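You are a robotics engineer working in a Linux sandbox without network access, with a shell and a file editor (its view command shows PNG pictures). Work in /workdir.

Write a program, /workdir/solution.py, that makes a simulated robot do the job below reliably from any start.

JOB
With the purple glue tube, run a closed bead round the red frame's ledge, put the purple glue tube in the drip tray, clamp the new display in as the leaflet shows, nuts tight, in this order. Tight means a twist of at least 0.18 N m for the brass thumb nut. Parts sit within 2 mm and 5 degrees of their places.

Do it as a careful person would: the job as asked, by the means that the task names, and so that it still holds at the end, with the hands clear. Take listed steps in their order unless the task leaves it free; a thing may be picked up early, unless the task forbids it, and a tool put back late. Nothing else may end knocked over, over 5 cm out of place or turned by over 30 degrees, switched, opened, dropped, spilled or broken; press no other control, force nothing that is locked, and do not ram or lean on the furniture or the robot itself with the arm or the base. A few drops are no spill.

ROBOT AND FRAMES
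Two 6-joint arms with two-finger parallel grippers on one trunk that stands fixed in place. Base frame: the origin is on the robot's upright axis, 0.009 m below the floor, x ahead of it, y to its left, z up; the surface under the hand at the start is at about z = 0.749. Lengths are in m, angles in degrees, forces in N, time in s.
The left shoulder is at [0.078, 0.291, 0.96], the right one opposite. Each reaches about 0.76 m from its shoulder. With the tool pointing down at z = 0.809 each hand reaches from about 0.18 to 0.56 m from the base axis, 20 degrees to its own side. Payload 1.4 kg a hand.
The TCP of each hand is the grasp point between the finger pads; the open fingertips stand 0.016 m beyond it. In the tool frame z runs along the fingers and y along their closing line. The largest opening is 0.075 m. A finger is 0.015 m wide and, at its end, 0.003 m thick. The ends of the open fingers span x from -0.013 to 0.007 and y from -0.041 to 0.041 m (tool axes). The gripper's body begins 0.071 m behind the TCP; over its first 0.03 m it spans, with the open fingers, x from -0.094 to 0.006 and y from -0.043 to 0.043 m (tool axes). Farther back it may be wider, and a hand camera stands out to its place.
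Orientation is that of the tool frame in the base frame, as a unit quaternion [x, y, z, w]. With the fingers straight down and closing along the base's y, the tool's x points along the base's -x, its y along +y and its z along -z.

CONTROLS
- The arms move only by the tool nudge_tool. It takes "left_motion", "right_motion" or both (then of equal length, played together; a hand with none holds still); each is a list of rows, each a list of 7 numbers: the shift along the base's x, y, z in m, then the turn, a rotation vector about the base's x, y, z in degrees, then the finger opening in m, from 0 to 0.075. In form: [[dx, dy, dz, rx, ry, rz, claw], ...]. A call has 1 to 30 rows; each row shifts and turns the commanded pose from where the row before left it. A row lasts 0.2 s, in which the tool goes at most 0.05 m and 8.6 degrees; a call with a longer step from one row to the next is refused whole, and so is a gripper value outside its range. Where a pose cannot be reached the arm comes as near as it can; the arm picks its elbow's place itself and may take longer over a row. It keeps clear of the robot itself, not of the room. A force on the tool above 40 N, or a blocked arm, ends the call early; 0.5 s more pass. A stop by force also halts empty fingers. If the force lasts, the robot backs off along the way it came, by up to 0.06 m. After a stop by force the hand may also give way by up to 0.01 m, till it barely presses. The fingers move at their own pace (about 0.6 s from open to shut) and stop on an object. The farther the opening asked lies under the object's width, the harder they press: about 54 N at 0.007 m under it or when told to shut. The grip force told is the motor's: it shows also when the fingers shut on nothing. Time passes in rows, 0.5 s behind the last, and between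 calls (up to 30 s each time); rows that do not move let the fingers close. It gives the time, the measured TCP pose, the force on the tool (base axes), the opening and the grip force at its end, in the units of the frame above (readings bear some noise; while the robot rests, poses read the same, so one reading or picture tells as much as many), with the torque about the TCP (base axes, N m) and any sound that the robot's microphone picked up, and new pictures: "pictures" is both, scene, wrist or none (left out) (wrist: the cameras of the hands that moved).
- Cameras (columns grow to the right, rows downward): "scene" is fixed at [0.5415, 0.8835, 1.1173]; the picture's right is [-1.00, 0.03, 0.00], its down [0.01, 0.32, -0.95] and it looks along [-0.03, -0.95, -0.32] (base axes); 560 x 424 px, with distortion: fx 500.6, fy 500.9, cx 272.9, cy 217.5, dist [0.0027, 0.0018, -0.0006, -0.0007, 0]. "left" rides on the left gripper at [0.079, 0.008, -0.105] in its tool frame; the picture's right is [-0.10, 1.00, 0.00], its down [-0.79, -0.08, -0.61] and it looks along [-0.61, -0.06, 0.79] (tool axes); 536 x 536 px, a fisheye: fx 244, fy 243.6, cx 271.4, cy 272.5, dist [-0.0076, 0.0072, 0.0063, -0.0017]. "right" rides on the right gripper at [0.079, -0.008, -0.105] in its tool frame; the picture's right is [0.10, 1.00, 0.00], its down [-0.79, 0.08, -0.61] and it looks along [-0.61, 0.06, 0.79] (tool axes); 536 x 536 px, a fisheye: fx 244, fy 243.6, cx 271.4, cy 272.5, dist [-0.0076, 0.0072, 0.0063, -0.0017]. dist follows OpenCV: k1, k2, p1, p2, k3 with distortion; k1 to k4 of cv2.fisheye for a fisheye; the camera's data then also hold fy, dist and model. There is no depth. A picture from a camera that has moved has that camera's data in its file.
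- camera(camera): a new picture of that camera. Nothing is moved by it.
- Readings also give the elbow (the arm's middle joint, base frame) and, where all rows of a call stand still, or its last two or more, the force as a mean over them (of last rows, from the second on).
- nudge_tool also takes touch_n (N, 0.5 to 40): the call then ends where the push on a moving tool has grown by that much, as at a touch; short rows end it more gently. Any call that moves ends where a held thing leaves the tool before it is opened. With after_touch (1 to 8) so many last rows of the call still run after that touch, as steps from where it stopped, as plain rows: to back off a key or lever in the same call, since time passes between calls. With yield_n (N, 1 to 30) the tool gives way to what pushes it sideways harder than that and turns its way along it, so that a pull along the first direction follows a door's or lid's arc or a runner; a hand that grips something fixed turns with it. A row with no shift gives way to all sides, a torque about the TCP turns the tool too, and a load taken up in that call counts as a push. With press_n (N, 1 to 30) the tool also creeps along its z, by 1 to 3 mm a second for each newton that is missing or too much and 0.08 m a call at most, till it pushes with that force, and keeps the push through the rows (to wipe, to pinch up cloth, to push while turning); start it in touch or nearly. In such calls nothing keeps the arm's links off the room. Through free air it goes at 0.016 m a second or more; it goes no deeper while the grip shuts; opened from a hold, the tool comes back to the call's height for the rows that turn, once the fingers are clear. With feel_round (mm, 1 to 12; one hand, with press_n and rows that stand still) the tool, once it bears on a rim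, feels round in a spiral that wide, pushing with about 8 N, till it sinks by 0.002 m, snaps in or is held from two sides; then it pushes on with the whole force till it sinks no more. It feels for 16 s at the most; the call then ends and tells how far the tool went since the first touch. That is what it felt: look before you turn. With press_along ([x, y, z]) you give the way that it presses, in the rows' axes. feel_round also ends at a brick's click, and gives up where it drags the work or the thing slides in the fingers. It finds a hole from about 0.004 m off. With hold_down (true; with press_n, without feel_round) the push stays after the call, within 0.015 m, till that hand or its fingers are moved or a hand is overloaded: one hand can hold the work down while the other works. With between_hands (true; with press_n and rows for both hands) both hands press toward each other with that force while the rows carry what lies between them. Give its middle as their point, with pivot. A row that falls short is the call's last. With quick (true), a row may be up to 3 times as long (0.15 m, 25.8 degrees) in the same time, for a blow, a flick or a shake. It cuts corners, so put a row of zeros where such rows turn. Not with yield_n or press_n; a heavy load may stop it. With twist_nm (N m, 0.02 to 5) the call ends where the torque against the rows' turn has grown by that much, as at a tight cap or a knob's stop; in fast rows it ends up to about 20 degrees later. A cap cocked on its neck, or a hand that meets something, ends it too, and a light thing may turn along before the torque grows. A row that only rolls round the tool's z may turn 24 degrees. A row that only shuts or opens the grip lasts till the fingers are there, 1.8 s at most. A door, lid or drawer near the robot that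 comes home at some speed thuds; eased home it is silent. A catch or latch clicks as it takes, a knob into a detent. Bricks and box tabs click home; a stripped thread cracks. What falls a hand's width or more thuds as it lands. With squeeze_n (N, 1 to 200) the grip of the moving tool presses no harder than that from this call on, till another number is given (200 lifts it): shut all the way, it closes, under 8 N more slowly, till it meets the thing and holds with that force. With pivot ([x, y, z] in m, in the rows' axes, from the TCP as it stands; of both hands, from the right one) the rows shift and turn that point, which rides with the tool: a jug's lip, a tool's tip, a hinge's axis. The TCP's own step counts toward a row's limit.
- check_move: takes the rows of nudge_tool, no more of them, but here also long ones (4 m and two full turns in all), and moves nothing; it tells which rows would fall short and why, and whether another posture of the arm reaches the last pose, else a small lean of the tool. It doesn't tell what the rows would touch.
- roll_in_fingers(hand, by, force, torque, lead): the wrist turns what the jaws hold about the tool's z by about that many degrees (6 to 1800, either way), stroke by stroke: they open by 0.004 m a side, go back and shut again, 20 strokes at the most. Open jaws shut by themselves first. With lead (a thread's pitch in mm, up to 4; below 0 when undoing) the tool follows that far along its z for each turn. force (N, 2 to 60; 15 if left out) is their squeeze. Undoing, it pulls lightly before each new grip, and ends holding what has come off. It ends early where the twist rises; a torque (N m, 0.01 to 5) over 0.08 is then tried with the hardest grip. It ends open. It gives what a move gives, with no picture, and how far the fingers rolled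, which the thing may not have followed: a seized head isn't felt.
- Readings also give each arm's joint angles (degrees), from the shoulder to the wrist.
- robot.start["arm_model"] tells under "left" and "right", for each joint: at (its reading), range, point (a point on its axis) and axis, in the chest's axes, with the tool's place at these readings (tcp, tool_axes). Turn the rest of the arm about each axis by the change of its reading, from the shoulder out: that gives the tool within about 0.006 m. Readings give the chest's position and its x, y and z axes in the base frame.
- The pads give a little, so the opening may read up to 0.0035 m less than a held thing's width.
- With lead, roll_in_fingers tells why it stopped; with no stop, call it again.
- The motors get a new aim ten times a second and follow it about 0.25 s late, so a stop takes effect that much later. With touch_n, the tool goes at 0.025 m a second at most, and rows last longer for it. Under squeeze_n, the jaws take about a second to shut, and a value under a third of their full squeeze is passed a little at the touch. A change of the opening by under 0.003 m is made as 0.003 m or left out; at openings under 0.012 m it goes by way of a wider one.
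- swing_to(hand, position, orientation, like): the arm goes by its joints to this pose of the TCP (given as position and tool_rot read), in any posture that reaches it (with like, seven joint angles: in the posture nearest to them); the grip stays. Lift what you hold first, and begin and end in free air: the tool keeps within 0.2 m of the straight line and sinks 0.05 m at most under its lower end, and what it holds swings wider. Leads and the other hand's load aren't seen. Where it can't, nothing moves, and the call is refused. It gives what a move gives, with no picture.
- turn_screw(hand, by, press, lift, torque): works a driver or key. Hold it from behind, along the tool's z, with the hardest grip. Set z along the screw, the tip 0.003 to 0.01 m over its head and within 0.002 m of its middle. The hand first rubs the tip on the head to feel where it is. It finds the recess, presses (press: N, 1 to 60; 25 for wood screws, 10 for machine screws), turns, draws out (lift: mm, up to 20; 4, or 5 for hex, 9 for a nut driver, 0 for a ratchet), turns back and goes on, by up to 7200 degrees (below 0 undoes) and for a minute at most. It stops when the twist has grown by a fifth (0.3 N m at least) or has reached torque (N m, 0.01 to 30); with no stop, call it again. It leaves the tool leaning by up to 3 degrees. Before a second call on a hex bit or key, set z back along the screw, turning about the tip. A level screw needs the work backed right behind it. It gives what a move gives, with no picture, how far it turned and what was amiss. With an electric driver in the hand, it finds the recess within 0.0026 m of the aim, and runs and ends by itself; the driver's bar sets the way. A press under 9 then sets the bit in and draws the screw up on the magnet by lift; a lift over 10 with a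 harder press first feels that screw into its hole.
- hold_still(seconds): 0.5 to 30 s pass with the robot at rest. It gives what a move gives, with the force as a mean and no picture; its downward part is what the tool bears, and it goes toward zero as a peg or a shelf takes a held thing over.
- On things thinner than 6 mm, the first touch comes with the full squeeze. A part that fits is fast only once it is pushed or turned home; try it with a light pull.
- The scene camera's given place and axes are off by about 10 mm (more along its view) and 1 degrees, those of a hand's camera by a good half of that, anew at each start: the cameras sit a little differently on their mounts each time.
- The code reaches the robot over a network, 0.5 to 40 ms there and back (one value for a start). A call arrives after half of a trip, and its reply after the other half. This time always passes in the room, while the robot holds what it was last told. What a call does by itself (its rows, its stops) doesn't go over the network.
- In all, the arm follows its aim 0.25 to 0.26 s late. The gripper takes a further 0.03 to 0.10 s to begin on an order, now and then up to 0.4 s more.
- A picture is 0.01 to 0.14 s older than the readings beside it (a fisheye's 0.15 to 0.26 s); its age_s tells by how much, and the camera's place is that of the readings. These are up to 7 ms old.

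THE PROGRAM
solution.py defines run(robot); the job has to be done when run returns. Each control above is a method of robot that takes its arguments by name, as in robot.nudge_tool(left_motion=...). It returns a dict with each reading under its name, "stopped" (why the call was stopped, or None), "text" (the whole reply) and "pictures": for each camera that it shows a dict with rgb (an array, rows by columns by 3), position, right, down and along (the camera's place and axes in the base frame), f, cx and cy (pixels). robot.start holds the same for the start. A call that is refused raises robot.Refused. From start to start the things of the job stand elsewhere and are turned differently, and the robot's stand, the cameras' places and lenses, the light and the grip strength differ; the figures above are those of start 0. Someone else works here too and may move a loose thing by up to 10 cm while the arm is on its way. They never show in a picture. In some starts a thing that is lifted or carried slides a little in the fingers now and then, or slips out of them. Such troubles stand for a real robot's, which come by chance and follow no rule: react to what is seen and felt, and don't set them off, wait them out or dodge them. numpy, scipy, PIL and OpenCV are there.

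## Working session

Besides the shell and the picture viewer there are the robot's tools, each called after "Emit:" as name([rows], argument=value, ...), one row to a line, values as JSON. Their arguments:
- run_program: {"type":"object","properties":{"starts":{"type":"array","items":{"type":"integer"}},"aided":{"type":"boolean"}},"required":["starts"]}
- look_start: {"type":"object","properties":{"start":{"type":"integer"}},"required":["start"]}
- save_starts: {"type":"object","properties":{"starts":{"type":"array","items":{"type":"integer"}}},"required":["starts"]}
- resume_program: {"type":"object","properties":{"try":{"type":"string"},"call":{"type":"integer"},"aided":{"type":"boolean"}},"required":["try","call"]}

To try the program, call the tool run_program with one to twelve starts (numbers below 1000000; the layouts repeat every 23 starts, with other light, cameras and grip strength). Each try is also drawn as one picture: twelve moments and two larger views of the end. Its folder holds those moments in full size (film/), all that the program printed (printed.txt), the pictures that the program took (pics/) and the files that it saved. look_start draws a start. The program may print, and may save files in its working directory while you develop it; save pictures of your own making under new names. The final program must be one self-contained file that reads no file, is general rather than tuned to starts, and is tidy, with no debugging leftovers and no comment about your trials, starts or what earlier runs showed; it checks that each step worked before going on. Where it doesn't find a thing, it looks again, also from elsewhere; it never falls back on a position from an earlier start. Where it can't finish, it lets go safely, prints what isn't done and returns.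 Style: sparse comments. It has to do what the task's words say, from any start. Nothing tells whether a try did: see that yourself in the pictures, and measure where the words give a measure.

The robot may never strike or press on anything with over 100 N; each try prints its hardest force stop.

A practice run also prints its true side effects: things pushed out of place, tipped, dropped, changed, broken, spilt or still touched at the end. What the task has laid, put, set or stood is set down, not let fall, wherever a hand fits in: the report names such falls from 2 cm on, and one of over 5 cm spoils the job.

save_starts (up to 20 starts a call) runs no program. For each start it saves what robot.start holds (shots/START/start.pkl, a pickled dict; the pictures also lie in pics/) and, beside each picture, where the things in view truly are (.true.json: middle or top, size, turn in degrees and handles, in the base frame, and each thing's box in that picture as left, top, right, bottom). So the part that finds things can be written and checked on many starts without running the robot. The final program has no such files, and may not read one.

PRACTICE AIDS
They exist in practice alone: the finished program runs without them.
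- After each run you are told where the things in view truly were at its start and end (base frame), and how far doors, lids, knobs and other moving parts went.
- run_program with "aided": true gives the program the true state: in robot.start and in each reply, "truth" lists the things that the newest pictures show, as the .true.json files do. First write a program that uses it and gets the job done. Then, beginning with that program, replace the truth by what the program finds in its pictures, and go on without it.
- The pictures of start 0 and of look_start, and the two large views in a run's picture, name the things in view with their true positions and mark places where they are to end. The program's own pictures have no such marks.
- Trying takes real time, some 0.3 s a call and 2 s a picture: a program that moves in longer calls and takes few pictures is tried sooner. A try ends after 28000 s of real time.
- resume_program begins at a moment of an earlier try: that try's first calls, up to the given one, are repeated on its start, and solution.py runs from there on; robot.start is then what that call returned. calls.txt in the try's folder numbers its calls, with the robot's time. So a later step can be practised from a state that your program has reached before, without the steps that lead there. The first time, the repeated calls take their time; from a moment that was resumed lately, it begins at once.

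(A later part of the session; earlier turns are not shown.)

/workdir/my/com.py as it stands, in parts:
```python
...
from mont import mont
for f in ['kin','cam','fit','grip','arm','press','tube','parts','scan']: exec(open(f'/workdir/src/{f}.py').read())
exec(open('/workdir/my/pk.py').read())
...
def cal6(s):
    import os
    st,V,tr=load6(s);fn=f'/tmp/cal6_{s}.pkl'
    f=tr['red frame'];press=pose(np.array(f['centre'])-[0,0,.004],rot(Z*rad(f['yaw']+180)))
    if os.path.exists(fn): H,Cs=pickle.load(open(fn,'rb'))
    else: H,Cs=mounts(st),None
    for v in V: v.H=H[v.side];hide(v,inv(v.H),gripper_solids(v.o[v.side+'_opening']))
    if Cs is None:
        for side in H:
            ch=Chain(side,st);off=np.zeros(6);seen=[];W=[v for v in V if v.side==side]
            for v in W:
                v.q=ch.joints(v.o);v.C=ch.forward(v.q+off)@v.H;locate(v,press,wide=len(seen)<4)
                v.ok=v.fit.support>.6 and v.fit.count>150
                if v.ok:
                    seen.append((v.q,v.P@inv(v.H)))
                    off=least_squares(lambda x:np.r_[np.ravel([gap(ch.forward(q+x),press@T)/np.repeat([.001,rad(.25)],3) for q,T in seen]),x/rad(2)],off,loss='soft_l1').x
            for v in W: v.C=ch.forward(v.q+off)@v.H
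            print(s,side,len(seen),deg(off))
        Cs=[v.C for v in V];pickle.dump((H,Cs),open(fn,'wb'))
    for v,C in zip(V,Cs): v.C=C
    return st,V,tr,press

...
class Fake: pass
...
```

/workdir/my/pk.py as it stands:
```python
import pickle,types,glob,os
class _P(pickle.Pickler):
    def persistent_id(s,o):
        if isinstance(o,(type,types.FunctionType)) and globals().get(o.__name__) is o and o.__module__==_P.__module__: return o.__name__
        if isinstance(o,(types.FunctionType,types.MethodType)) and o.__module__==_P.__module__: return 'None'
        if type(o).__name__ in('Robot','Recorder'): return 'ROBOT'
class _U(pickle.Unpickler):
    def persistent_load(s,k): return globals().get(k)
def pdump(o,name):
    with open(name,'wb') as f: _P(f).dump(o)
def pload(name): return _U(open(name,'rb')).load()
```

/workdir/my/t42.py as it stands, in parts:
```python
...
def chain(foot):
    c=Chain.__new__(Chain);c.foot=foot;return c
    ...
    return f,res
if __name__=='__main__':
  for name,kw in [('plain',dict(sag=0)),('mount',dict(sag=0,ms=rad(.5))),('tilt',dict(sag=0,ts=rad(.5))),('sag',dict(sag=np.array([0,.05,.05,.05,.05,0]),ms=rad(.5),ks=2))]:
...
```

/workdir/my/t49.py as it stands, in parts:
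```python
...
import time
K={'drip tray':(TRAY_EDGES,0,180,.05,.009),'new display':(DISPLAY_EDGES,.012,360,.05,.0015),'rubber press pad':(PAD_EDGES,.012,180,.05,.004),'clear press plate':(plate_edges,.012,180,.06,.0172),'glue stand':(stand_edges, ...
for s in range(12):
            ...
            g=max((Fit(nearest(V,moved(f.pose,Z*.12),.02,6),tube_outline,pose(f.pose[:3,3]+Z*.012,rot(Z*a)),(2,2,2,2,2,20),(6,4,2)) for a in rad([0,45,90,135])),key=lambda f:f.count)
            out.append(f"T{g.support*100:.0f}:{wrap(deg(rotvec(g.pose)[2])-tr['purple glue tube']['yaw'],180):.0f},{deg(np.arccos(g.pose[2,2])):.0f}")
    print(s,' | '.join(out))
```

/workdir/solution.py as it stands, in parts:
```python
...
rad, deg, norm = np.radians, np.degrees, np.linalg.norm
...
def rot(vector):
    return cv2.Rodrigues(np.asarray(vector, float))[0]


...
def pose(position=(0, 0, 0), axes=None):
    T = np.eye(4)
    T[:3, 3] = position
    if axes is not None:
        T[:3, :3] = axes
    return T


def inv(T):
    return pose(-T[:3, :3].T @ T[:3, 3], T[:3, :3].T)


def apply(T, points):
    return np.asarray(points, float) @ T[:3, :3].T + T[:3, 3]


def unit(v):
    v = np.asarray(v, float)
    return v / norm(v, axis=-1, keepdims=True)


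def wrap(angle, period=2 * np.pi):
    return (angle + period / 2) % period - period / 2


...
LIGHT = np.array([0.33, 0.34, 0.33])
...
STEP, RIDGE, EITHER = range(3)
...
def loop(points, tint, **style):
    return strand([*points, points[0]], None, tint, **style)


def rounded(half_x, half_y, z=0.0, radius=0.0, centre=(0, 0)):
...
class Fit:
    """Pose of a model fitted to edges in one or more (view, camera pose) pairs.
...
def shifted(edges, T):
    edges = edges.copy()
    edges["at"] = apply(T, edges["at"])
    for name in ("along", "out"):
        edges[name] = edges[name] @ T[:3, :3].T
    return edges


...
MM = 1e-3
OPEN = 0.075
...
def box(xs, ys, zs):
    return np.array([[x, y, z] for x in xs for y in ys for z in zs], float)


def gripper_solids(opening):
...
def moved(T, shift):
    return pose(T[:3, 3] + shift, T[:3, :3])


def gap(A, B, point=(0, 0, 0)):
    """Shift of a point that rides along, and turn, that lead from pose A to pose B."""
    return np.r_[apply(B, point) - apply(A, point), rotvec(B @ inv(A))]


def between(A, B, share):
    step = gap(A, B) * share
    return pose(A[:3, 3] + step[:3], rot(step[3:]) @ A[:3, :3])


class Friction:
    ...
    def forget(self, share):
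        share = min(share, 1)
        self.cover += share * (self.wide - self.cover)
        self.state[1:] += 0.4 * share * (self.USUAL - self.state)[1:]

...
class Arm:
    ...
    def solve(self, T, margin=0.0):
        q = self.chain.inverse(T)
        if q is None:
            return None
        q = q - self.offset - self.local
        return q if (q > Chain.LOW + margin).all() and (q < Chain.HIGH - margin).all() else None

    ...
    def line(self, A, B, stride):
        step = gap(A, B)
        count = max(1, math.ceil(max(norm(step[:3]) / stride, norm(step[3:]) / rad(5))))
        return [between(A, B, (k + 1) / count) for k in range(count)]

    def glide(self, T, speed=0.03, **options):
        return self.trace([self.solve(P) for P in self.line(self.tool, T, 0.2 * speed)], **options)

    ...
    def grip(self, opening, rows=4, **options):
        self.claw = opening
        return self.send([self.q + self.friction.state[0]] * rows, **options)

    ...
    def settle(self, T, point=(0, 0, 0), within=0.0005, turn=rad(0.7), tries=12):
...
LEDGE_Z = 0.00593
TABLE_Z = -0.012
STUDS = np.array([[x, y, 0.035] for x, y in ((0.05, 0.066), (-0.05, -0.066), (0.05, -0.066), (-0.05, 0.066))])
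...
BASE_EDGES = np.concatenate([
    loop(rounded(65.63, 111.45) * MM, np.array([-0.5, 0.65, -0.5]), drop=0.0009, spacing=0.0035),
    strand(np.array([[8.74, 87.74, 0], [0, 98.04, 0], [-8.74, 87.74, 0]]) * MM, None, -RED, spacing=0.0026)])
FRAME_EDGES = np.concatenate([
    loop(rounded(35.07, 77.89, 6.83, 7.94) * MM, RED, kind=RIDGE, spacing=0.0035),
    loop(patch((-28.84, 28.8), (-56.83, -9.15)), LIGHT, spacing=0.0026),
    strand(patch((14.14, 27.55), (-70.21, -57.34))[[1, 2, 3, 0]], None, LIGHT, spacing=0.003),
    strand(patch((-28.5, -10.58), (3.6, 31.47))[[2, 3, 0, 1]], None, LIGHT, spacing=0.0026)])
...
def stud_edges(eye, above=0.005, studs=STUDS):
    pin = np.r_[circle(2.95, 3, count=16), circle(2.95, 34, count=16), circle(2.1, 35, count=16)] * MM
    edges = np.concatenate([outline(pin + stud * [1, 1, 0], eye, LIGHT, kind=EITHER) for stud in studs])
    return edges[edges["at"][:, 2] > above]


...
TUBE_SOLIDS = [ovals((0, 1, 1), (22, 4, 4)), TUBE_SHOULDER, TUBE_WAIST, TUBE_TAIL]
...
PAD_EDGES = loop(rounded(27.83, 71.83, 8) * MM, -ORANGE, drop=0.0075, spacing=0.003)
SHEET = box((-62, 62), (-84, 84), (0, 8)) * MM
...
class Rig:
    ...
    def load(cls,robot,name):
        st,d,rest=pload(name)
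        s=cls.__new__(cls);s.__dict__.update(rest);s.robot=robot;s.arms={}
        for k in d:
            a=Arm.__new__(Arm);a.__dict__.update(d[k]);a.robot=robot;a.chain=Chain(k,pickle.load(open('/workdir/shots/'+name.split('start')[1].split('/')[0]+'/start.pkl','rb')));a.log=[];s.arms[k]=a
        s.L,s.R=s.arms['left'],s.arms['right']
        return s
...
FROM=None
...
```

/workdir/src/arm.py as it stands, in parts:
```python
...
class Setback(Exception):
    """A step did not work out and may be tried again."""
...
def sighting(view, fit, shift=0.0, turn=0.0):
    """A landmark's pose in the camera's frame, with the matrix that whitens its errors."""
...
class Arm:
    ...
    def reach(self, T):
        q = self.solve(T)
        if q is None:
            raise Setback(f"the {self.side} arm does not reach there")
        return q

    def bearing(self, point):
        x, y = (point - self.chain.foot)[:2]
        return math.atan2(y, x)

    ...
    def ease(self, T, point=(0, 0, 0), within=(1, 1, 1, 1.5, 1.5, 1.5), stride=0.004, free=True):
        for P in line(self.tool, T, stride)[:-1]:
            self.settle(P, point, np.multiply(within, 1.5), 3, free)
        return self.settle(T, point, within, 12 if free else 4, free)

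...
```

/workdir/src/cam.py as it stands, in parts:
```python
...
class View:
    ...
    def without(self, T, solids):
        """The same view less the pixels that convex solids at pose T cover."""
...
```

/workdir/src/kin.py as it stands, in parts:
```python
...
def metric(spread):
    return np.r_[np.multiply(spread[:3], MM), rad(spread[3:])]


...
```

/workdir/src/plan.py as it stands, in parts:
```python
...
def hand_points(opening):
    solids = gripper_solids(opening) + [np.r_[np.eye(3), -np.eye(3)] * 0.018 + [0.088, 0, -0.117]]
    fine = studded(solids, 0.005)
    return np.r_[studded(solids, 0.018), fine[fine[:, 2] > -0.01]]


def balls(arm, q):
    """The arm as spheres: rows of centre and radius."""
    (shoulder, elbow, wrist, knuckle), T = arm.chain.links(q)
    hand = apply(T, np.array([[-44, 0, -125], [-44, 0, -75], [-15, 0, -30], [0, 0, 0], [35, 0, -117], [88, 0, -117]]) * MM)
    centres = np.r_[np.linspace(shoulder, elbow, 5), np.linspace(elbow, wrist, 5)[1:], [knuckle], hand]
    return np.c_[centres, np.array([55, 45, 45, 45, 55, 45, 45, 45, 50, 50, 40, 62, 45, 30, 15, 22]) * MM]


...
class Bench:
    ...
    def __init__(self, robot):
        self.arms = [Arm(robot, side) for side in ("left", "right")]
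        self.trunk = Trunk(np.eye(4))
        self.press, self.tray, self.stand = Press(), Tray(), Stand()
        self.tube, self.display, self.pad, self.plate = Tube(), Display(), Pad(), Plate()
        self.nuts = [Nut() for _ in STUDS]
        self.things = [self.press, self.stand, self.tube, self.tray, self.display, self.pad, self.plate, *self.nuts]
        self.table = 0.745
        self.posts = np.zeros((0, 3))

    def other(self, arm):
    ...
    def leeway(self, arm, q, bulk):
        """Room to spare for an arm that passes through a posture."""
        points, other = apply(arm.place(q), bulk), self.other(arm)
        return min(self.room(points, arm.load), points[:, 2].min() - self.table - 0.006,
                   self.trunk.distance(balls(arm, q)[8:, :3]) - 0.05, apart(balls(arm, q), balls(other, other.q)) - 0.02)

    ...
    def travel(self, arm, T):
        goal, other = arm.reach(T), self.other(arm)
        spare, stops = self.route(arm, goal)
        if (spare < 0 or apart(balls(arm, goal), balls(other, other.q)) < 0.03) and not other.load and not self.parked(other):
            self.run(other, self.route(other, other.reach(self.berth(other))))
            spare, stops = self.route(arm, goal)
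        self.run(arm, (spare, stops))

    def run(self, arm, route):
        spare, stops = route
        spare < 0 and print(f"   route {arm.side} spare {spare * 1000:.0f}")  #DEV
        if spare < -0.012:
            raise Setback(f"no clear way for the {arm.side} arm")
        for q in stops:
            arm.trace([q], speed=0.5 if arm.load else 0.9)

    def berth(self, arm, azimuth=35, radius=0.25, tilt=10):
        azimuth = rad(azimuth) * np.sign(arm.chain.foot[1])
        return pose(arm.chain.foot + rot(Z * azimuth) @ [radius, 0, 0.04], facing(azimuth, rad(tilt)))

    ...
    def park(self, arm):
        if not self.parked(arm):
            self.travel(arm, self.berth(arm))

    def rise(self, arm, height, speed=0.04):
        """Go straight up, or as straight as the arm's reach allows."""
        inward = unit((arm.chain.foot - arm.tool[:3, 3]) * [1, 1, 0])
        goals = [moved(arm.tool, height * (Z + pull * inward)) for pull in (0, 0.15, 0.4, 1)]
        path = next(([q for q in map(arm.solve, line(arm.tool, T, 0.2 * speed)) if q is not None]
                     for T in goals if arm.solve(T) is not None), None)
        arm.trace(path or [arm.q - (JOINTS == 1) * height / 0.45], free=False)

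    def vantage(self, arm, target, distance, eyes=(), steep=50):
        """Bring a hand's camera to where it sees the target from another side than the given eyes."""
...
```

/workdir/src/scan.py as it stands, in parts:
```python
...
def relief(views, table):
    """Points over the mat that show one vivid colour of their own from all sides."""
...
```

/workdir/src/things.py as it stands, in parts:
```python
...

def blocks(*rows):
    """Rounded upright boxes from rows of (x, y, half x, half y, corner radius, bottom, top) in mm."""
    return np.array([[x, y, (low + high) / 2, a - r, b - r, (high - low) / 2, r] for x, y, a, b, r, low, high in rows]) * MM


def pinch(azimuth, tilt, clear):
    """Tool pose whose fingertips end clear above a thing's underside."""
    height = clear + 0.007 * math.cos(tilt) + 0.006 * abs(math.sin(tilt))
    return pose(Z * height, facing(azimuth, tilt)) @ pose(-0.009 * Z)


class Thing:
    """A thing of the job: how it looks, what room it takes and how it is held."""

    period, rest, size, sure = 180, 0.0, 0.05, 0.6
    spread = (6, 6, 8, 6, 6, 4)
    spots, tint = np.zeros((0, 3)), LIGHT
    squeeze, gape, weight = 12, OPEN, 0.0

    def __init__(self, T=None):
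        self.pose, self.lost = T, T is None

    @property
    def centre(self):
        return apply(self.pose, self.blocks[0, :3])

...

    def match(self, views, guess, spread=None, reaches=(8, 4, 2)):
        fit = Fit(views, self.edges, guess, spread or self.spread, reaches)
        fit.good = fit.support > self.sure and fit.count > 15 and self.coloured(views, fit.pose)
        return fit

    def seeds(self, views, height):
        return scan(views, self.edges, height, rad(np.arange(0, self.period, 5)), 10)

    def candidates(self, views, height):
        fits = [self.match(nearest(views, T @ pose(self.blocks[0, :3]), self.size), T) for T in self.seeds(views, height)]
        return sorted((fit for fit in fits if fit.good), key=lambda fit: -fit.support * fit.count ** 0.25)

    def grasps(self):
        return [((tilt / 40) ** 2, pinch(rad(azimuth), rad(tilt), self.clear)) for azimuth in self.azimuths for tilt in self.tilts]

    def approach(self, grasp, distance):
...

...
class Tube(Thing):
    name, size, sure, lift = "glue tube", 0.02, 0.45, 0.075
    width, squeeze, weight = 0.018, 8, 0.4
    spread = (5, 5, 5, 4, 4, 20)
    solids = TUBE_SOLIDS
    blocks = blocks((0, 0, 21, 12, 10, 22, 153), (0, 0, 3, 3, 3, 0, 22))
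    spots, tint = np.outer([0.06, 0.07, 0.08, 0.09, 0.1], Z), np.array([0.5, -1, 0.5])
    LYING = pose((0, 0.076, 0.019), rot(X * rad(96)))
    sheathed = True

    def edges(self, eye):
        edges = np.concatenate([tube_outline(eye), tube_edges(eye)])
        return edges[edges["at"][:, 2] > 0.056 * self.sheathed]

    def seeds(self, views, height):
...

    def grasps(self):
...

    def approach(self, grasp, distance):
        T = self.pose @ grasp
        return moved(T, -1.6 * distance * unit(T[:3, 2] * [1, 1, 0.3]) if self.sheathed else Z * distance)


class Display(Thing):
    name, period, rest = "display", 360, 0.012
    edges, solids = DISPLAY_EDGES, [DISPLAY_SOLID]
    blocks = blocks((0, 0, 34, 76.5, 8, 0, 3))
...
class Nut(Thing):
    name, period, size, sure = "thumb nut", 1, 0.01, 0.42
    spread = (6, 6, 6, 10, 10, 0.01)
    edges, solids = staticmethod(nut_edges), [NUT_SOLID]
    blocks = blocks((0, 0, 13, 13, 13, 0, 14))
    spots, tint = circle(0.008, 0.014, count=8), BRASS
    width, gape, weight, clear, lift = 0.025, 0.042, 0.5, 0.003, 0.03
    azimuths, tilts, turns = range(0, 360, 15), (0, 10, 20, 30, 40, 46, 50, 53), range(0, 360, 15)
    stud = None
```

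```bash
cd /workdir; cat > src/look.py <<'E'


# ------------------------------------------------------------ finding things

class Lookout(Bench):
    """Finds the things and keeps both arms calibrated on the press."""

    SURVEY = [(20, 0.25, 10), (15, 0.47, 25), (-12, 0.5, 30), (-40, 0.48, 25), (-55, 0.3, 5), (-15, 0.25, 5)]

    def __init__(self, robot):
        super().__init__(robot)
        self.frame = np.eye(4)
        self.fitted = []

    def look(self, arm):
        other = self.other(arm)
        joints = balls(other, other.q)[[4, 8, 10], :3]
        cube = box(*[(-0.035, 0.035)] * 3)
        view = arm.look().without(other.tool, gripper_solids(other.opening))
        return view.without(np.eye(4), [np.r_[a + cube, b + cube] for a, b in zip(joints, joints[1:])])

    def unloaded(self, view):
        for thing in filter(None, (arm.load for arm in self.arms)):
            view = view.without(thing.pose, [solid for solid in thing.solids if solid is not SHEET])
        return view

    def survey(self, arm):
        views = []
        for place in self.SURVEY:
            self.travel(arm, self.berth(arm, *place))
            views.append(self.unloaded(self.look(arm)))
        return views

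    def glances(self, arm, target, distance, count, eyes=(), steep=50):
        views = []
        for _ in range(count):
            self.vantage(arm, target, distance, [*eyes, *(view.pose[:3, 3] for view in views)], steep)
            views.append(self.unloaded(self.look(arm)))
        return views

    def take_stock(self):
        for arm in self.arms:
            self.park(arm)
        everything = []
        for arm in self.arms:
            views = self.survey(arm)
            self.calibrate(arm, views)
            views += self.glances(arm, self.press.centre, 0.24, 3)
            self.calibrate(arm, views[-3:])
            self.park(arm)
            for view in views:
                view.pose = arm.place(view.q) @ arm.mount
            everything += views
        for thing in self.things[1:]:
            self.spot(thing, everything, [thing.rest])
        self.posts = relief(everything, self.table)
        for thing in (self.display, self.pad, self.tray, self.stand):
            if not thing.lost:
                self.posts = self.posts[norm(self.posts - thing.centre, axis=1) > 0.15]
        if self.tube.lost:
            self.search(self.tube)
        self.floor = self.table + 0.006

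    def calibrate(self, arm, views):
        seen = [(view, fits[0]) for view in views if (fits := self.press.candidates([view], self.table - TABLE_Z, 2))]
        seen = [(view, fit) for view, fit in seen if fit.count > 150]
        if self.press.lost and seen:
            T = max((fit for _, fit in seen), key=lambda fit: fit.count).pose
            self.press.pose, self.press.lost = level(T), False
            self.table = T[2, 3] + TABLE_Z
        arm.sightings += [sighting(view, fit, 0.0005, rad(0.08)) for view, fit in seen]
        if not arm.sightings:
            raise Setback("the press with the red frame is not in sight")
        arm.calibrate(self.press.pose)

    def spot(self, thing, views, heights):
        rivals = [other for other in self.things if type(other) is type(thing) and other is not thing and not other.lost]
        for height in heights:
            for fit in thing.candidates(views, self.table + height):
                if all(norm(gap(fit.pose, other.pose)[:2]) > 0.015 for other in rivals):
                    thing.pose, thing.lost = thing.upright(fit.pose), False
                    DEV.tell(self, "spot", thing, fit)  #DEV
                    return True
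        return False

    def search(self, thing):
        """Look for a thing round its last place, then all over the bench."""
        heights = sorted({thing.rest, 0.0, 0.012, 0.024, 0.036}, key=lambda height: height != thing.rest)
        free = [arm for arm in self.arms if not arm.load]
        if thing.pose is not None:
            target = np.r_[thing.centre[:2], self.table + 0.03]
            arm = min(self.arms, key=lambda arm: norm(target - arm.chain.foot) + 0.2 * (arm not in free))
            with contextlib.suppress(Setback):
                if self.spot(thing, self.glances(arm, target, 0.27, 4), heights):
                    return
        if not self.spot(thing, [view for arm in free for view in self.survey(arm)], heights):
            raise Setback(f"the {thing.name} is not in sight")

    def refit(self, thing, views, spread=None):
        fits = [thing.match(views, moved(thing.pose, shift), spread, prior=thing.pose) for shift in NEARBY]
        fit = max(fits, key=lambda fit: fit.count)
        DEV.tell(self, "refit", thing, fit)  #DEV
        if not fit.good:
            thing.lost = True
            raise Setback(f"the {thing.name} is not where it was")
        thing.pose = thing.upright(fit.pose)

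    def marks(self, eye):
        """The edges of the press as it now looks."""
        parts = [BASE_EDGES, shifted(FRAME_EDGES[(FRAME_EDGES["kind"] == RIDGE) | (not self.fitted)], self.frame)]
        for thing in self.fitted[1:]:
            T = inv(self.press.pose) @ thing.pose
            parts.append(shifted(PAD_EDGES if thing is self.pad else thing.edges(apply(inv(T), eye)), T))
        bare = [stud for k, stud in enumerate(STUDS) if all(nut.stud != k for nut in self.nuts)]
        if bare:
            parts.append(stud_edges(eye, 0.026 if self.plate in self.fitted else 0.005, bare))
        return np.concatenate(parts)

    def anchor(self, arm):
        """A picture whose camera pose, and with it the hand's, is set right by the press."""
        view = self.look(arm)
        clear = self.unloaded(view)
        for shift in NEARBY:
            fit = Fit([clear], self.marks, moved(self.press.pose, shift), (5, 5, 5, 1, 1, 1), (6, 3, 2), self.press.pose)
            if fit.support > 0.55 and fit.count > 50:
                before = arm.tool  #DEV
                if fit.count > 150 and all(abs(q - arm.q).max() > rad(15) for q, _, _ in arm.sightings):
                    arm.sightings.append(sighting(view, fit, 0.0005, rad(0.08)))
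                    arm.calibrate(self.press.pose)
                arm.pin(sighting(view, fit), self.press.pose)
                view.pose = arm.tool @ arm.mount
                DEV.say(f"anchor {arm.side} {fit.count} {fit.support:.2f}", gap(before, arm.tool)[:3] / MM); arm.log[-1] += (view.pose,)  #DEV
                return view
        DEV.say(f"NO anchor {arm.side} {fit.count} {fit.support:.2f}")  #DEV
        return view

    def follow_frame(self, views):
        """The frame lies loose between its guides."""
        views = [self.unloaded(view) for view in views]
        fit = Fit(views, FRAME_EDGES, self.press.pose @ self.frame, (0.7, 0.7, 0.01, 0.01, 0.01, 0.4), (4, 2))
        if fit.support > 0.6 and fit.count > 30:
            self.frame = inv(self.press.pose) @ fit.pose
        DEV.say(f"frame {fit.count} {fit.support:.2f}", gap(np.eye(4), self.frame)[[0, 1, 5]] * [1000, 1000, 57.3])  #DEV

    def measure(self, arm):
        """See with both cameras how the held thing sits in the hand."""
        thing = arm.load
        views = [self.anchor(arm), self.anchor(self.other(arm))]
        fit = thing.match(views, arm.tool @ thing.hold, thing.play, (6, 3, 2))
        if fit.support < 0.8:
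            swings = [pose(axes=rot(Y * angle)) for angle in rad([-20, -12, -5, 5, 12, 20])]
            starts = [arm.tool @ slide @ thing.hold for slide in (*swings, *map(pose, NEARBY[1:, [0, 2, 1]]))]
            fit = max([fit, *(thing.match(views, T, thing.play, (10, 5, 3, 2)) for T in starts)], key=lambda each: each.count + 4 * (each is fit))
        DEV.tell(self, "measure", thing, fit, arm.tool @ thing.hold)  #DEV
        if not fit.good:
            raise Setback(f"the {thing.name} cannot be made out in the hand")
        thing.pose, thing.hold = fit.pose, inv(arm.tool) @ fit.pose
        if not self.fitted:
            self.follow_frame(views)
        return views
E
cat > src/hands.py <<'E'


# ------------------------------------------------------- picking and placing

class Handler(Lookout):
    """Takes things up and sets them down."""

    def choose(self, thing, use):
        """The best arm and grasp for a thing, given the cost of using it so."""
        options = [(np.inf, None, None)]
        for arm, (effort, grasp) in itertools.product(self.arms, thing.grasps()):
            cost = self.cost(arm, thing.pose @ grasp, thing.gape)
            if cost < np.inf and arm.solve(thing.approach(grasp, 0.035)) is not None:
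                options.append((effort + 0.6 * cost + use(arm, grasp), arm, grasp))
        cost, arm, grasp = min(options, key=first)
        if not arm:
            raise Setback(f"no hand can get at the {thing.name}")
        print(f"choose {thing.name} {arm.side} cost {cost:.1f} q", deg(arm.solve(thing.pose @ grasp)).round())  #DEV
        return arm, grasp

    def pick(self, thing, use):
        for arm in self.arms:
            if arm.load is thing:
                return arm
        if thing.lost:
            self.search(thing)
        arm, grasp = self.choose(thing, use)
        arm.claw = OPEN
        views = self.glances(arm, thing.centre, 0.19, 1, [apply(thing.approach(grasp, 0.035), arm.mount[:3, 3])])
        self.refit(thing, views, (4, 4, 1, 1, 1, thing.spread[5]))
        self.travel(arm, thing.approach(grasp, 0.035))
        self.refit(thing, [view := self.look(arm)], (3, 3, 1, 1, 1, thing.spread[5]))
        self.refit(thing, [*views, view])
        arm.claw = thing.gape
        arm.glide(thing.approach(grasp, 0.014))
        arm.settle(thing.approach(grasp, 0.012), within=(1.5, 1.5, 2, 2, 2, 2))
        self.refit(thing, [self.look(arm)], (2, 2, 0.3, 0.5, 0.5, thing.spread[5] / 4))
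        arm.ease(thing.pose @ grasp, within=(1.2, 1.2, 0.8, 1.2, 1.2, 1.5))
        hold = thing.held(arm.tool)
        arm.grip(0, 10, squeeze_n=min(thing.squeeze, 8))
        arm.grip(0, 2, squeeze_n=thing.squeeze)
        print(f"gripped {thing.name} {arm.opening:.4f}", arm.reply[arm.side + "_finger_force"])  #DEV
        if abs(arm.opening - thing.width) > (0.03 if thing is self.tube else 0.004) or arm.opening < 0.008:
            raise Setback(f"the fingers missed the {thing.name}")
        thing.home, thing.hold, arm.load = thing.pose, hold, thing
        arm.friction.forget(0.5)
        self.rise(arm, thing.lift, 0.025)
        return arm

    def turned(self, arm, thing, goal, grasp, known):
        """The cheapest of the ways round that a thing can go into its place, with its cost."""
        options = []
        for turn in rad(thing.turns):
            T = goal @ pose(axes=rot(Z * turn))
            key = arm, *np.round(T @ grasp, 3).ravel()
            if key not in known:
                known[key] = self.cost(arm, T @ grasp, min(thing.width + 0.012, OPEN), thing)
                if arm.solve(moved(T @ grasp, Z * 0.02)) is None:
                    known[key] = np.inf
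            options.append((known[key], T))
        return min(options, key=first)

    def bring(self, thing, goal, lacking=np.inf):
        """Carry a thing to just above goal, watched by the other hand."""
        known = {}
        arm = self.pick(thing, lambda arm, grasp: min(lacking, self.turned(arm, thing, goal, grasp, known)[0]))
        cost, goal = self.turned(arm, thing, goal, inv(thing.hold), {})
        print(f"bring cost {cost:.1f}", cost < np.inf and deg(arm.solve(goal @ inv(thing.hold))).round())  #DEV
        if cost >= lacking:
            return arm, None
        self.travel(arm, moved(goal, Z * 0.016) @ inv(thing.hold))
        self.vantage(self.other(arm), goal[:3, 3], 0.2, [apply(arm.tool, arm.mount[:3, 3])], 35)
        self.measure(arm)
        arm.glide(moved(goal, Z * 0.005) @ inv(thing.hold), 0.02)
        self.measure(arm)
        return arm, goal

    def align(self, arm, goal, within):
        """Steer the held thing to goal(), till the cameras agree that it is there."""
        thing = arm.load
        for slack in (1.2, 1.2, 1.3, 1.5, 1.8, 2.2):
            arm.settle(goal() @ inv(thing.hold), thing.hold[:3, 3], within, 16)
            self.measure(arm)
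            miss = arm.miss(goal() @ inv(thing.hold), thing.hold[:3, 3], within)
            DEV.say("align", miss)  #DEV
            if norm(miss.reshape(2, 3), axis=1).max() < slack:
                return
        raise Setback(f"the {thing.name} does not come to rest over its place")

    def release(self, arm, height=0.035):
        arm.load = None
        arm.grip(min(OPEN, arm.opening + 0.014), 3)
        arm.friction.forget(0.5)
        self.rise(arm, height)

    def check(self, thing, goal, within):
        """See that a thing that was let go lies in its place."""
        views = [self.anchor(arm) for arm in self.arms]
        thing.pose = goal
        self.refit(thing, views, (3, 3, 3, 2, 2, thing.spread[5]))
        off = gap(np.eye(4), inv(goal) @ thing.pose)
        print(f"check {thing.name}", off / metric(np.ones(6)))  #DEV
        if (abs(off) > metric(within)).any():
            raise Setback(f"the {thing.name} does not sit right")

    def set_down(self, arm):
        """Put what a hand holds back where it was taken from."""
        thing = arm.load
        self.travel(arm, moved(thing.home, Z * thing.lift) @ inv(thing.hold))
        arm.glide(thing.home @ inv(thing.hold), 0.02, free=False)
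        self.release(arm)
E
cat > src/job.py <<'E'


# ------------------------------------------------------------------ the job

BEAD = loop(rounded(0.0325, 0.0747, LEDGE_Z, 0.0055), LIGHT, spacing=0.0049)


class Job(Handler):
    NOZZLE_GAP = 0.0019

    def __init__(self, robot):
        super().__init__(robot)
        self.pressure = 25
        self.dry = list(range(len(BEAD)))

    def over_ledge(self, station, yaw, height):
        """The tube's pose at a station of the bead, leaning away from the studs."""
        at = BEAD["at"][station]
        return self.press.pose @ self.frame @ pose(at + Z * height, rot(-Y * at[0] * 3.2) @ rot(Z * yaw))

    def gluing_yaw(self, arm, grasp):
        return min(((max(self.cost(arm, self.over_ledge(k, yaw, 0) @ grasp, 0.02, self.tube) for k in range(0, len(BEAD), 11)), yaw)
                    for yaw in rad(np.arange(0, 360, 20))), key=first)

    def take_tube(self):
        arm = self.pick(self.tube, lambda arm, grasp: self.gluing_yaw(arm, grasp)[0] + 40 * norm(self.tray.centre - arm.chain.foot))
        self.tube.sheathed = False
        return arm

    def run_bead(self):
        tube, arm = self.tube, self.take_tube()
        yaw = self.gluing_yaw(arm, inv(tube.hold))[1]
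        self.travel(arm, self.over_ledge(self.dry[0], yaw, 0.035) @ inv(tube.hold))
        self.vantage(self.other(arm), apply(self.press.pose, Z * 0.02), 0.24, [apply(arm.tool, arm.mount[:3, 3])], 45)
        self.measure(arm)
        arm.glide(self.over_ledge(self.dry[0], yaw, 0.008) @ inv(tube.hold))
        self.measure(arm)
        while self.dry:
            within = (*(1.8 - 0.9 * abs(self.press.pose[:2, :3] @ BEAD["out"][self.dry[0]])), 0.8, 2, 2, 4)
            self.align(arm, lambda: self.over_ledge(self.dry[0], yaw, self.NOZZLE_GAP), within)
            arm.grip(0, 2, squeeze_n=self.pressure)
            DEV.say("dose", self.dry[0], arm.reply[arm.side + "_finger_force"], arm.opening)  #DEV
            arm.grip(0, 1, squeeze_n=tube.squeeze)
            self.dry.pop(0)
        self.rise(arm, 0.05)

    def lying_in_tray(self, arm):
        tube, options = self.tube, []
        body = np.concatenate(TUBE_SOLIDS)
        for heading, pitch, roll in itertools.product((-8, 0, 8, 172, 180, 188), (6, 14, 22), range(0, 360, 15)):
            axes = rot(Z * rad(heading)) @ rot(X * rad(90 - pitch)) @ rot(Z * rad(roll))
            points = body @ axes.T
            lying = pose(-(points.min(0) + points.max(0)) / 2 * [1, 1, 0] + Z * (0.006 - points[:, 2].min()), axes)
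            fall = apply(lying, Z * 0.076)[2] - 0.015
            for x, y in itertools.product((-0.01, 0, 0.01), (-0.015, 0, 0.015)):
                T = moved(lying, (x, y, 0))
                tool = self.tray.pose @ T @ inv(tube.hold)
                if tool[2, 2] < 0 and arm.solve(moved(tool, Z * 0.04)) is not None:
                    cost = self.cost(arm, tool, 0.035, tube) + (fall / 0.012) ** 4 + 60 * abs(x) + 30 * abs(y) + abs(wrap(heading, 180)) / 10
                    options.append((cost, T))
        cost, T = min(options, key=first, default=(np.inf, None))
        if cost == np.inf:
            raise Setback("the drip tray is out of reach")
        print(f"tray cost {cost:.1f}", T[:3, 3] / MM, deg(arm.solve(self.tray.pose @ T @ inv(tube.hold))).round())  #DEV
        return T

    def lay_tube(self):
        tube, tray = self.tube, self.tray
        if tray.lost:
            self.search(tray)
        arm = self.take_tube()
        lying = self.lying_in_tray(arm)
        self.travel(arm, moved(tray.pose @ lying, Z * 0.04) @ inv(tube.hold))
        self.refit(tray, [self.unloaded(self.look(arm))], (5, 5, 1.5, 0.3, 0.3, 3))
        arm.glide(moved(tray.pose @ lying, Z * 0.005) @ inv(tube.hold), 0.03)
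        arm.settle(tray.pose @ lying @ inv(tube.hold), within=(3, 3, 1.5, 2, 2, 2), tries=5)
        self.release(arm, 0.06)
        views = self.glances(arm, tray.centre, 0.22, 2)
        tube.lost = not self.spot(tube, views, [0.004, 0.016])
        if tube.lost or (abs(apply(inv(tray.pose), tube.centre)) > [0.045, 0.03, 0.026]).any():
            raise Setback("the glue tube is not lying in the drip tray")

    def seat_display(self):
        def above():
            tips = apply(inv(self.display.hold), hand_points(0.07))[:, 2].min()
            return self.press.pose @ self.frame @ pose(Z * (0.0087 - min(tips, 0)))

        arm, _ = self.bring(self.display, self.press.pose @ self.frame @ pose(Z * 0.01))
        self.align(arm, above, (0.3, 0.4, 0.7, 0.6, 0.9, 0.2))
        self.release(arm)
        self.check(self.display, self.press.pose @ self.frame @ pose(Z * 0.0049), (1.2, 1.2, 0.9, 0.9, 1.8, 1))
        self.fitted.append(self.display)

    def lay_pad(self):
        place = between(self.press.pose, self.press.pose @ self.frame, 0.5)
        arm, goal = self.bring(self.pad, moved(place, Z * 0.0095))
        self.align(arm, lambda: goal, (0.5, 0.5, 0.8, 0.8, 1.2, 0.7))
        self.release(arm)
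        self.check(self.pad, moved(goal, -Z * 0.002), (1.1, 1.1, 2, 3, 4, 2))
        self.fitted.append(self.pad)

    def fit_plate(self):
        plate = self.plate
        arm, goal = self.bring(plate, moved(self.press.pose, Z * 0.038))
        self.align(arm, lambda: goal, (0.45, 0.45, 1, 0.7, 0.7, 0.3))
        arm.ease(moved(goal, -Z * 0.009) @ inv(plate.hold), plate.hold[:3, 3], (0.5, 0.5, 1, 0.8, 0.8, 0.4), 0.003, False)
        self.measure(arm)
        seat = moved(goal, -Z * 0.0225)
        for T in line(plate.pose, seat, 0.003):
            arm.trace([arm.reach(T @ inv(plate.hold))], free=False)
        self.measure(arm)
        if apply(inv(self.press.pose) @ plate.pose, STUDS * [1, 1, 0])[:, 2].max() > 0.03:
            self.rise(arm, 0.03)
            raise Setback("the press plate caught on the studs")
        self.release(arm)
        self.check(plate, seat, (2, 2, 2.5, 2, 2, 2))
        self.fitted.append(plate)

    def start_nut(self, k):
        top = self.press.pose @ pose(STUDS[k])
        nut = min((nut for nut in self.nuts if nut.stud is None),
                  key=lambda nut: (all(arm.load is not nut for arm in self.arms), nut.lost or norm(nut.centre - top[:3, 3])))
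        arm, goal = self.bring(nut, moved(top, Z * 0.002))
        self.align(arm, lambda: goal, (0.45, 0.45, 0.8, 1.5, 1.5, 5))
        arm.ease(moved(goal, -Z * 0.007) @ inv(nut.hold), nut.hold[:3, 3], (0.5, 0.5, 0.8, 1.5, 1.5, 5), 0.0025, False)
        self.measure(arm)
        off = nut.pose[:3, 3] - top[:3, 3]
        print("nut at", off / MM)  #DEV
        if off[2] > -0.002 or norm(off[:2]) > 0.002:
            self.rise(arm, 0.02)
            raise Setback("the thumb nut missed its stud")
        self.release(arm, 0.025)
        self.check(nut, moved(goal, -Z * 0.008), (1.5, 1.5, 3.5, 8, 8, 360))
        nut.stud = k
        self.fitted.append(nut)

    def stroke_poses(self, nut):
        """The arm and the longest clockwise sweep of tool poses round a nut."""
        options = []
        for arm, tilt in itertools.product(self.arms, (0, 10, 20, 30, 40)):
            sweep = [pinch(arm.bearing(nut.centre) + turn, rad(tilt), 0.005) for turn in rad(np.arange(112, -113, -7.5))]
            costs = np.array([self.cost(arm, moved(T, nut.pose[:3, 3]), nut.gape, nut) for T in sweep])
            runs, _ = ndimage.label((costs < 4) & [arm.solve(moved(T, nut.pose[:3, 3] + Z * 0.02)) is not None for T in sweep])
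            options += [(run.start - run.stop + tilt / 5 + 2 * costs[run].mean(), arm, sweep[run]) for run, in ndimage.find_objects(runs)]
        if not options:
            raise Setback("no hand can turn the thumb nut")
        _, arm, sweep = min(options, key=first)
        print("strokes", arm.side, len(sweep), deg(math.acos(-sweep[0][2, 2])).round())  #DEV
        return arm, sweep

    def gauge(self, arm, nut):
        """How high a nut stands over the plate."""
        stud = apply(self.press.pose, STUDS[nut.stud])
        nut.pose = pose([*stud[:2], nut.pose[2, 3]])
        fit = nut.match([self.anchor(arm)], nut.pose, (0.1, 0.1, 3, 0.1, 0.1, 0.01))
        DEV.tell(self, "gauge", nut, fit)  #DEV
        if fit.good:
            nut.pose = fit.pose
        return apply(inv(self.plate.pose), nut.pose[:3, 3])[2] - 0.008

    def straddle(self, nut):
        arm, sweep = self.stroke_poses(nut)
        self.park(self.other(arm))
        arm.claw = nut.gape
        self.travel(arm, moved(sweep[0], nut.pose[:3, 3] + Z * 0.02))
        self.gauge(arm, nut)
        arm.glide(moved(sweep[0], nut.pose[:3, 3]), 0.03)
        return arm, sweep

    def stroke(self, arm, nut, sweep, squeeze, step):
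        """Turn a nut through one sweep; true if it came tight."""
        path = [arm.reach(moved(T, nut.pose[:3, 3])) for T in sweep]
        arm.settle(arm.place(path[0]), within=(2, 2, 1.5, 3, 3, 5), tries=4)
        arm.grip(0, 4, squeeze_n=squeeze)
        twists = []
        for k in range(1, len(path), step):
            arm.trace(path[k:k + step], free=False, rest=2)
            twists.append(arm.reply[arm.side + "_moment"][2])
            if twists[-1] > 0.4:
                break
        print(f"  stroke {nut.stud}", " ".join(f"{t * 100:.0f}" for t in twists))  #DEV
        arm.grip(nut.gape, 2)
        return twists[-1] > 0.4

    def run_down(self, k):
        nut = next(nut for nut in self.nuts if nut.stud == k)
        arm, sweep = self.straddle(nut)
        lead = (len(sweep) - 1) * 7.5 / 360 * MM
        for _ in range(8):
            count = min(5, int(self.gauge(arm, nut) / lead))
            for _ in range(count):
                self.stroke(arm, nut, sweep, 15, 30)
                nut.pose = moved(nut.pose, -Z * lead)
                arm.trace([arm.reach(moved(T, nut.pose[:3, 3])) for T in sweep[-2::-1]], rest=1)
            if count < 1:
                return self.rise(arm, 0.03)
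        raise Setback("the thumb nut does not run down its stud")

    def tighten(self):
        nuts = sorted(self.nuts, key=lambda nut: nut.stud)
        for _ in range(10):
            tight = []
            for nut in nuts:
                arm, sweep = self.straddle(nut)
                tight.append(self.stroke(arm, nut, sweep, 40, 3))
                self.rise(arm, 0.03)
            if all(tight):
                return
        raise Setback("the thumb nuts do not come tight")

    def steps(self):
        yield "finding the things", self.take_stock
        yield "the bead of glue", self.run_bead
        yield "the glue tube into the drip tray", self.lay_tube
        yield "the display into the frame", self.seat_display
        yield "the rubber pad onto the display", self.lay_pad
        yield "the press plate over the studs", self.fit_plate
        for k in range(len(STUDS)):
            yield f"thumb nut {k + 1} onto its stud", functools.partial(self.start_nut, k)
            yield f"thumb nut {k + 1} down to the plate", functools.partial(self.run_down, k)
        yield "the thumb nuts tight", self.tighten

    def recover(self):
        for arm in self.arms:
            with contextlib.suppress(Setback):
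                if not arm.load and arm.tool[2, 3] < self.table + 0.12:
                    self.release(arm, 0.04)

    def attempt(self, step):
        for _ in range(DEV.tries):
            try:
                step()
                return True
            except Setback as why:
                print(f"Setback: {why}.")
                self.recover()
        return False
E
python3 - <<'E'
s=open('src/things.py').read()
s=s.replace('''    def match(self, views, guess, spread=None, reaches=(8, 4, 2)):
        fit = Fit(views, self.edges, guess, spread or self.spread, reaches)''','''    def upright(self, T):
        return level(T) if T[2, 2] > math.cos(rad(self.wobble)) else T

    def match(self, views, guess, spread=None, reaches=(8, 4, 2), prior=None):
        fit = Fit(views, self.edges, guess, spread or self.spread, reaches, prior)''')
s=s.replace("    spread = (6, 6, 8, 6, 6, 4)\n","    spread, play, wobble = (6, 6, 8, 6, 6, 4), (2, 2, 2, 2, 2, 2), 0.0\n")
s=s.replace("def seeds(self, views, height):","def seeds(self, views, height, count):").replace("5)), 10)","5)), count)").replace("def candidates(self, views, height):","def candidates(self, views, height, count=10):").replace("self.seeds(views, height)]","self.seeds(views, height, count)]")
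s=s.replace("    spread = (5, 5, 5, 4, 4, 20)\n","    spread, play = (5, 5, 5, 4, 4, 20), (4, 4, 3, 3, 3, 1)\n").replace("    spread = (6, 6, 6, 10, 10, 0.01)\n","    spread, play, wobble = (6, 6, 6, 10, 10, 0.01), (2, 2, 2, 0.5, 0.5, 0.01), 6\n")
s=s.replace('''def blocks(*rows):''','''NEARBY = 0.005 * np.array([0 * X, X, -X, Y, -Y])


def level(T):
    return pose(T[:3, 3], rot(Z * math.atan2(T[1, 0], T[0, 0])))


def blocks(*rows):''')
s=s.replace('''        return moved(T, -1.6 * distance * unit(T[:3, 2] * [1, 1, 0.3]) if self.sheathed else Z * distance)
''','''        return moved(T, -1.6 * distance * unit(T[:3, 2] * [1, 1, 0.3]) if self.sheathed else Z * distance)

    def held(self, tool):
        hold = super().held(tool)
        return hold @ pose(axes=rot(Z * self.sheathed * wrap(math.atan2(-hold[1, 0], hold[1, 1]), np.pi)))
''')
open('src/things.py','w').write(s)
s=open('src/plan.py').read()
s=s.replace("        self.table = 0.745\n","        self.table = 0.74\n        self.floor = self.table + 0.175\n").replace("points[:, 2].min() - self.table - 0.006","points[:, 2].min() - self.floor")
s=s.replace('''        for q in stops:
            arm.trace([q]''','''        arm.local = arm.local * math.exp(-abs(stops[-1] - arm.q).max() / rad(30))
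        for q in stops:
            arm.trace([q]''')
open('src/plan.py','w').write(s)
E
cat > my/dev.py <<'E'
import time,sys
np.set_printoptions(precision=1,suppress=True,linewidth=170)
class DEV:
    shots=0;tries=3;job=None;f=None
    @staticmethod
    def say(*a):
        if DEV.f is None: DEV.f=open('detail.txt','w')
        _print(f'[{DEV.shots}]',*a,file=DEV.f,flush=True)
    @staticmethod
    def tell(job,what,thing,fit,ref=None):
        ref=thing.pose if ref is None else ref
        rel=gap(np.eye(4),inv(job.press.pose)@fit.pose)/metric(np.ones(6))
        DEV.say(what,thing.name,fit.count,f'{fit.support:.2f}',fit.good,'d',gap(ref,fit.pose)/metric(np.ones(6)),'at',rel,'col',np.round(np.percentile(getattr(thing,'shares',[]),[25,50])*100) if len(getattr(thing,'shares',[])) else '',DEV.err(job,thing,fit.pose))
    @staticmethod
    def err(job,thing,T):
        key={'glue tube':('purple',.0765),'display':('new display',.0015),'rubber pad':('rubber',.004),'press plate':('clear',.0172),'thumb nut':('nut',.007),'drip tray':('drip tray',.009)}.get(thing.name)
        a=max(job.arms,key=lambda a:a.reply['clock']);tr=getattr(a,'truth',None) or []
        if not key or getattr(job,'true',None) is None: return ''
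        p=apply(inv(job.press.pose)@T,Z*key[1])
        c=[apply(inv(job.true),t['centre']) for t in tr if key[0] in t['name'] and 'centre' in t]
        return 'ERR '+str(min((p-x for x in c),key=norm)*1000) if c else ''
_print=print
def print(*a):
    DEV.say(*a)
    if VERBOSE or str(a[0]).startswith(('Setback','Not done','==','   >>')): _print(*a)
def run(robot):
    if FROM:
        job=pload(f'/workdir/runs/{FROM}.pkl');DEV.shots=job.shots
        for a in job.arms: a.robot=robot
    else:
        job=Job(robot);job.k=0
        if 'truth' in robot.start:
            f=[t for t in robot.start['truth'] if t['name']=='red frame'][0];job.true=pose(np.array(f['centre'])-[0,0,.004],rot(Z*rad(f['yaw']+180)))
    line_=[]
    try:
        for k,(name,step) in enumerate(job.steps()):
            if k<job.k or k in SKIP: continue
            if k>LAST: break
            ok=job.attempt(step);t=max(a.reply['clock'] for a in job.arms)
            line_.append(f'{k}:{t:.1f}');DEV.say('== step',k,name,ok,t,'cpu',round(time.process_time()))
            if not ok: print('Not done:',name);break
            job.k=k+1;job.shots=DEV.shots;pdump(job,f's{k}.pkl')
        else:
            for a in job.arms: job.park(a)
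    finally:
        pdump(job,'end.pkl');_print(' '.join(line_),'pics',DEV.shots,'cpu',round(time.process_time()))
E
cat > my/mk.sh <<'E'
#!/bin/bash
# usage: mk.sh "FROM='031_start21/s0';SKIP=();LAST=99;VERBOSE=1"
cd /workdir; (cat src/{kin,cam,fit,grip,arm,press,tube,parts,scan,things,plan,look,hands,job}.py my/pk.py my/dev.py; echo "FROM=None;SKIP=();LAST=99;VERBOSE=0"; echo "$1") > solution.py
E
sed -i "s/'parts','scan'\]/'parts','scan','things','plan','look','hands','job']/" my/com.py
cat > my/fake.py <<'E'
# kinematic stand-in for the robot: planning checks without pictures
from com import *
import os;os.chdir('/tmp')
VERBOSE=0;exec(open('/workdir/my/dev.py').read())
def world(s):
    import json,glob
    st=pickle.load(open(f'/workdir/shots/{s}/start.pkl','rb'));rb=Fake();rb.start=st
    T=[]
    for f in sorted(glob.glob(f'/workdir/shots/{s}/pics/*.true.json')):
        d=json.load(open(f));T+=d if isinstance(d,list) else d['things']
    job=Job(rb);tr={t['name']:t for t in T}
    def put(th,t,h,dy):
        th.pose=pose(np.array(t.get('centre',t.get('top')))-Z*h,rot(Z*rad(t['yaw']+dy)));th.lost=False
    put(job.press,tr['red frame'],.004,180);put(job.tube,tr['purple glue tube'],.0765,0);put(job.stand,tr['purple glue tube'],.0885,0);put(job.tray,tr['drip'],.004,90)
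    put(job.display,tr['new display'],.0015,180);put(job.pad,tr['rubber press pad'],.004,90);put(job.plate,tr['clear press plate'],.0172,90)
    N={tuple(t['centre']):t for t in T if 'nut' in t['name']}
    for n,t in zip(job.nuts,N.values()): put(n,t,.007,0)
    job.table=job.press.pose[2,3]+TABLE_Z;job.floor=job.table+.006
    for a in job.arms:
        a.q=a.reach(job.berth(a))
        def trace(path,a=a,**k): a.q=path[-1];a.load and setattr(a.load,'pose',a.tool@a.load.hold)
        a.trace=trace
    return job
def take(job,th,use):
    a,g=job.choose(th,use);q=a.solve(th.pose@g);a.opening=OPEN
    job.vantage(a,th.centre,.19,[apply(th.approach(g,.035),a.mount[:3,3])]);job.travel(a,th.approach(g,.035));a.q=q
    th.hold=th.held(a.tool);a.load=th;a.opening=th.width;job.rise(a,th.lift)
    return a,f'{a.side[0]}{deg(np.arccos(-g[2,2])):.0f}/{deg(q[2]):.0f}'
if __name__=='__main__':
  for s in map(int,sys.argv[1:]):
    job=world(s);out=[];t0=time.time()
    try:
        a,o=take(job,job.tube,lambda arm, grasp: job.gluing_yaw(arm, grasp)[0] + 40 * norm(job.tray.centre - arm.chain.foot));job.tube.sheathed=False
        c,yaw=job.gluing_yaw(a,inv(job.tube.hold));job.travel(a,job.over_ledge(0,yaw,.035)@inv(job.tube.hold))
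        job.vantage(job.other(a), apply(job.press.pose, Z * 0.02), 0.24, [apply(a.tool, a.mount[:3, 3])], 45)
        T=job.tray.pose@job.lying_in_tray(a)@inv(job.tube.hold);job.travel(a,moved(T,Z*.04));out.append(f'{o}>{c:.0f},{job.cost(a,T,.035,job.tube):.0f}');job.tube.pose=T@job.tube.hold;a.load=None
        for th,p in [(job.display,Z*.01),(job.pad,Z*.0095),(job.plate,Z*.038),*[(None,k) for k in STUDS]]:
            goal=job.press.pose@pose(p);known={}
            th=th or min((n for n in job.nuts if n.stud is None),key=lambda n:norm(n.centre-goal[:3,3]));th.stud=1
            a,o=take(job,th,lambda arm,g:min(30,job.turned(arm,th,goal,g,known)[0]))
            c,G=job.turned(a,th,goal,inv(th.hold),{})
            if c<30:
                job.travel(a,moved(G,Z*.016)@inv(th.hold));b=job.other(a);job.vantage(b,G[:3,3],.2,[apply(a.tool,a.mount[:3,3])],35)
                out.append(f'{o}>{deg(a.q[2]):.0f}({norm(apply(b.tool,b.mount[:3,3])-G[:3,3])*100:.0f})')
            else: out.append(o+'>RELAY')
            a.load=None;th.pose=moved(G,-Z*(.0225 if th is job.plate else .004));job.rise(a,.02)
    except Setback as e: out.append(str(e))
    _print(s,' '.join(out),round(time.time()-t0))
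E
cd my; python3 fake.py 21 0 3 7
```

```text
choose glue tube left cost 22.3 q [-34.  46.  -3.  -8.  12.  -9.]
tray cost 2.4 [ -0.  -92.2  16.5] [  -1.   57.   -8.   31.  -28. -111.]
choose display left cost 1.5 q [-15.  20.  50.  22.   5.  76.]
   route left spare -1
choose rubber pad left cost 1.2 q [-13.  36.  22.  34.  10.  78.]
21 l55/-3>0,2 l5/50>-22(31) the right camera finds no place to look from 7
choose glue tube left cost 27.1 q [-35.  61. -36.  21.  37. -33.]
tray cost 5.2 [ 13.3 -91.4  12.8] [  1.  71. -33.  11. -23. -82.]
choose display left cost 1.7 q [ 15.  52. -10.  53.  -9. -64.]
   route left spare -2
choose rubber pad left cost 1.6 q [ -7.  67. -39.  61.  15.  93.]
choose press plate right cost 1.1 q [ 30.  49.  -9.  37. -33.  67.]
choose thumb nut left cost 0.9 q [ -15.   49.   -7.   52.   20. -101.]
choose thumb nut left cost 0.5 q [-62.  62. -30.  58.  -1.  96.]
choose thumb nut left cost 8.3 q [-20.  87. -69.  21.  -9.   7.]
   route left spare -2
choose thumb nut right cost 1.3 q [  5.  38.  23.   2. -30.  44.]
0 l55/-36>0,1 l10/-10>-23(25) l15/-39>-21(25) r35/-9>-27(31) l20/-7>-32(25) l0/-30>-31(25) l50/-69>1(25) r40/23>-25(25) 15
choose glue tube left cost 27.5 q [-19.  55. -21.   1.  -4.   3.]
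tray cost 5.4 [15.2 91.1 12.7] [-10.  72. -26. -10.  24.  79.]
choose display left cost 2.1 q [  7.  34.  20.  34. -25.  84.]
   route left spare -1
choose rubber pad left cost 1.9 q [ 15.  57. -18.  53. -15. -87.]
choose press plate right cost 3.0 q [ 21.  69. -34.   6. -30.  24.]
choose thumb nut left cost 0.9 q [-28.  35.  21.  21.  15. -48.]
choose thumb nut left cost 0.6 q [-40.  48.  -4.  25.   1.  -6.]
choose thumb nut left cost 1.4 q [-57.  65. -30.  14.   2.  -4.]
choose thumb nut right cost 1.4 q [-13.  29.  38.   5.  36. -61.]
3 l55/-21>0,1 l25/20>-31(31) l15/-18>-23(25) r55/-34>-43(25) l20/21>-37(25) l20/-4>-22(25) l40/-30>-22(25) r40/38>-31(25) 29
choose glue tube left cost 27.4 q [-34.  65. -34.  -7.   2.  -1.]
tray cost 4.1 [ -0.  -91.1  12.8] [ -4.  67. -29.   9. -14. -81.]
choose display left cost 2.9 q [ -2.  46.   3.  50. -40. 103.]
   route left spare -2
choose rubber pad left cost 4.4 q [ -6.  68. -43.  70. -35.  98.]
choose press plate right cost 0.6 q [ -1.  56. -25.  40.  -8.  21.]
choose thumb nut left cost 0.9 q [-48.  38.  17.  11.  18. -36.]
choose thumb nut right cost 0.3 q [ 39.  41.  11.  39.   1. -63.]
choose thumb nut right cost 0.6 q [-12.  25.  36.  21. -18.  64.]
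choose thumb nut right cost 0.6 q [-20.  32.  25.  21.  16. -53.]
7 l65/-34>0,0 l40/3>-33(25) l35/-43>-39(25) r20/-25>-28(31) l30/17>-31(31) r0/11>-8(25) r20/36>-21(31) r20/25>-19(25) 9
```

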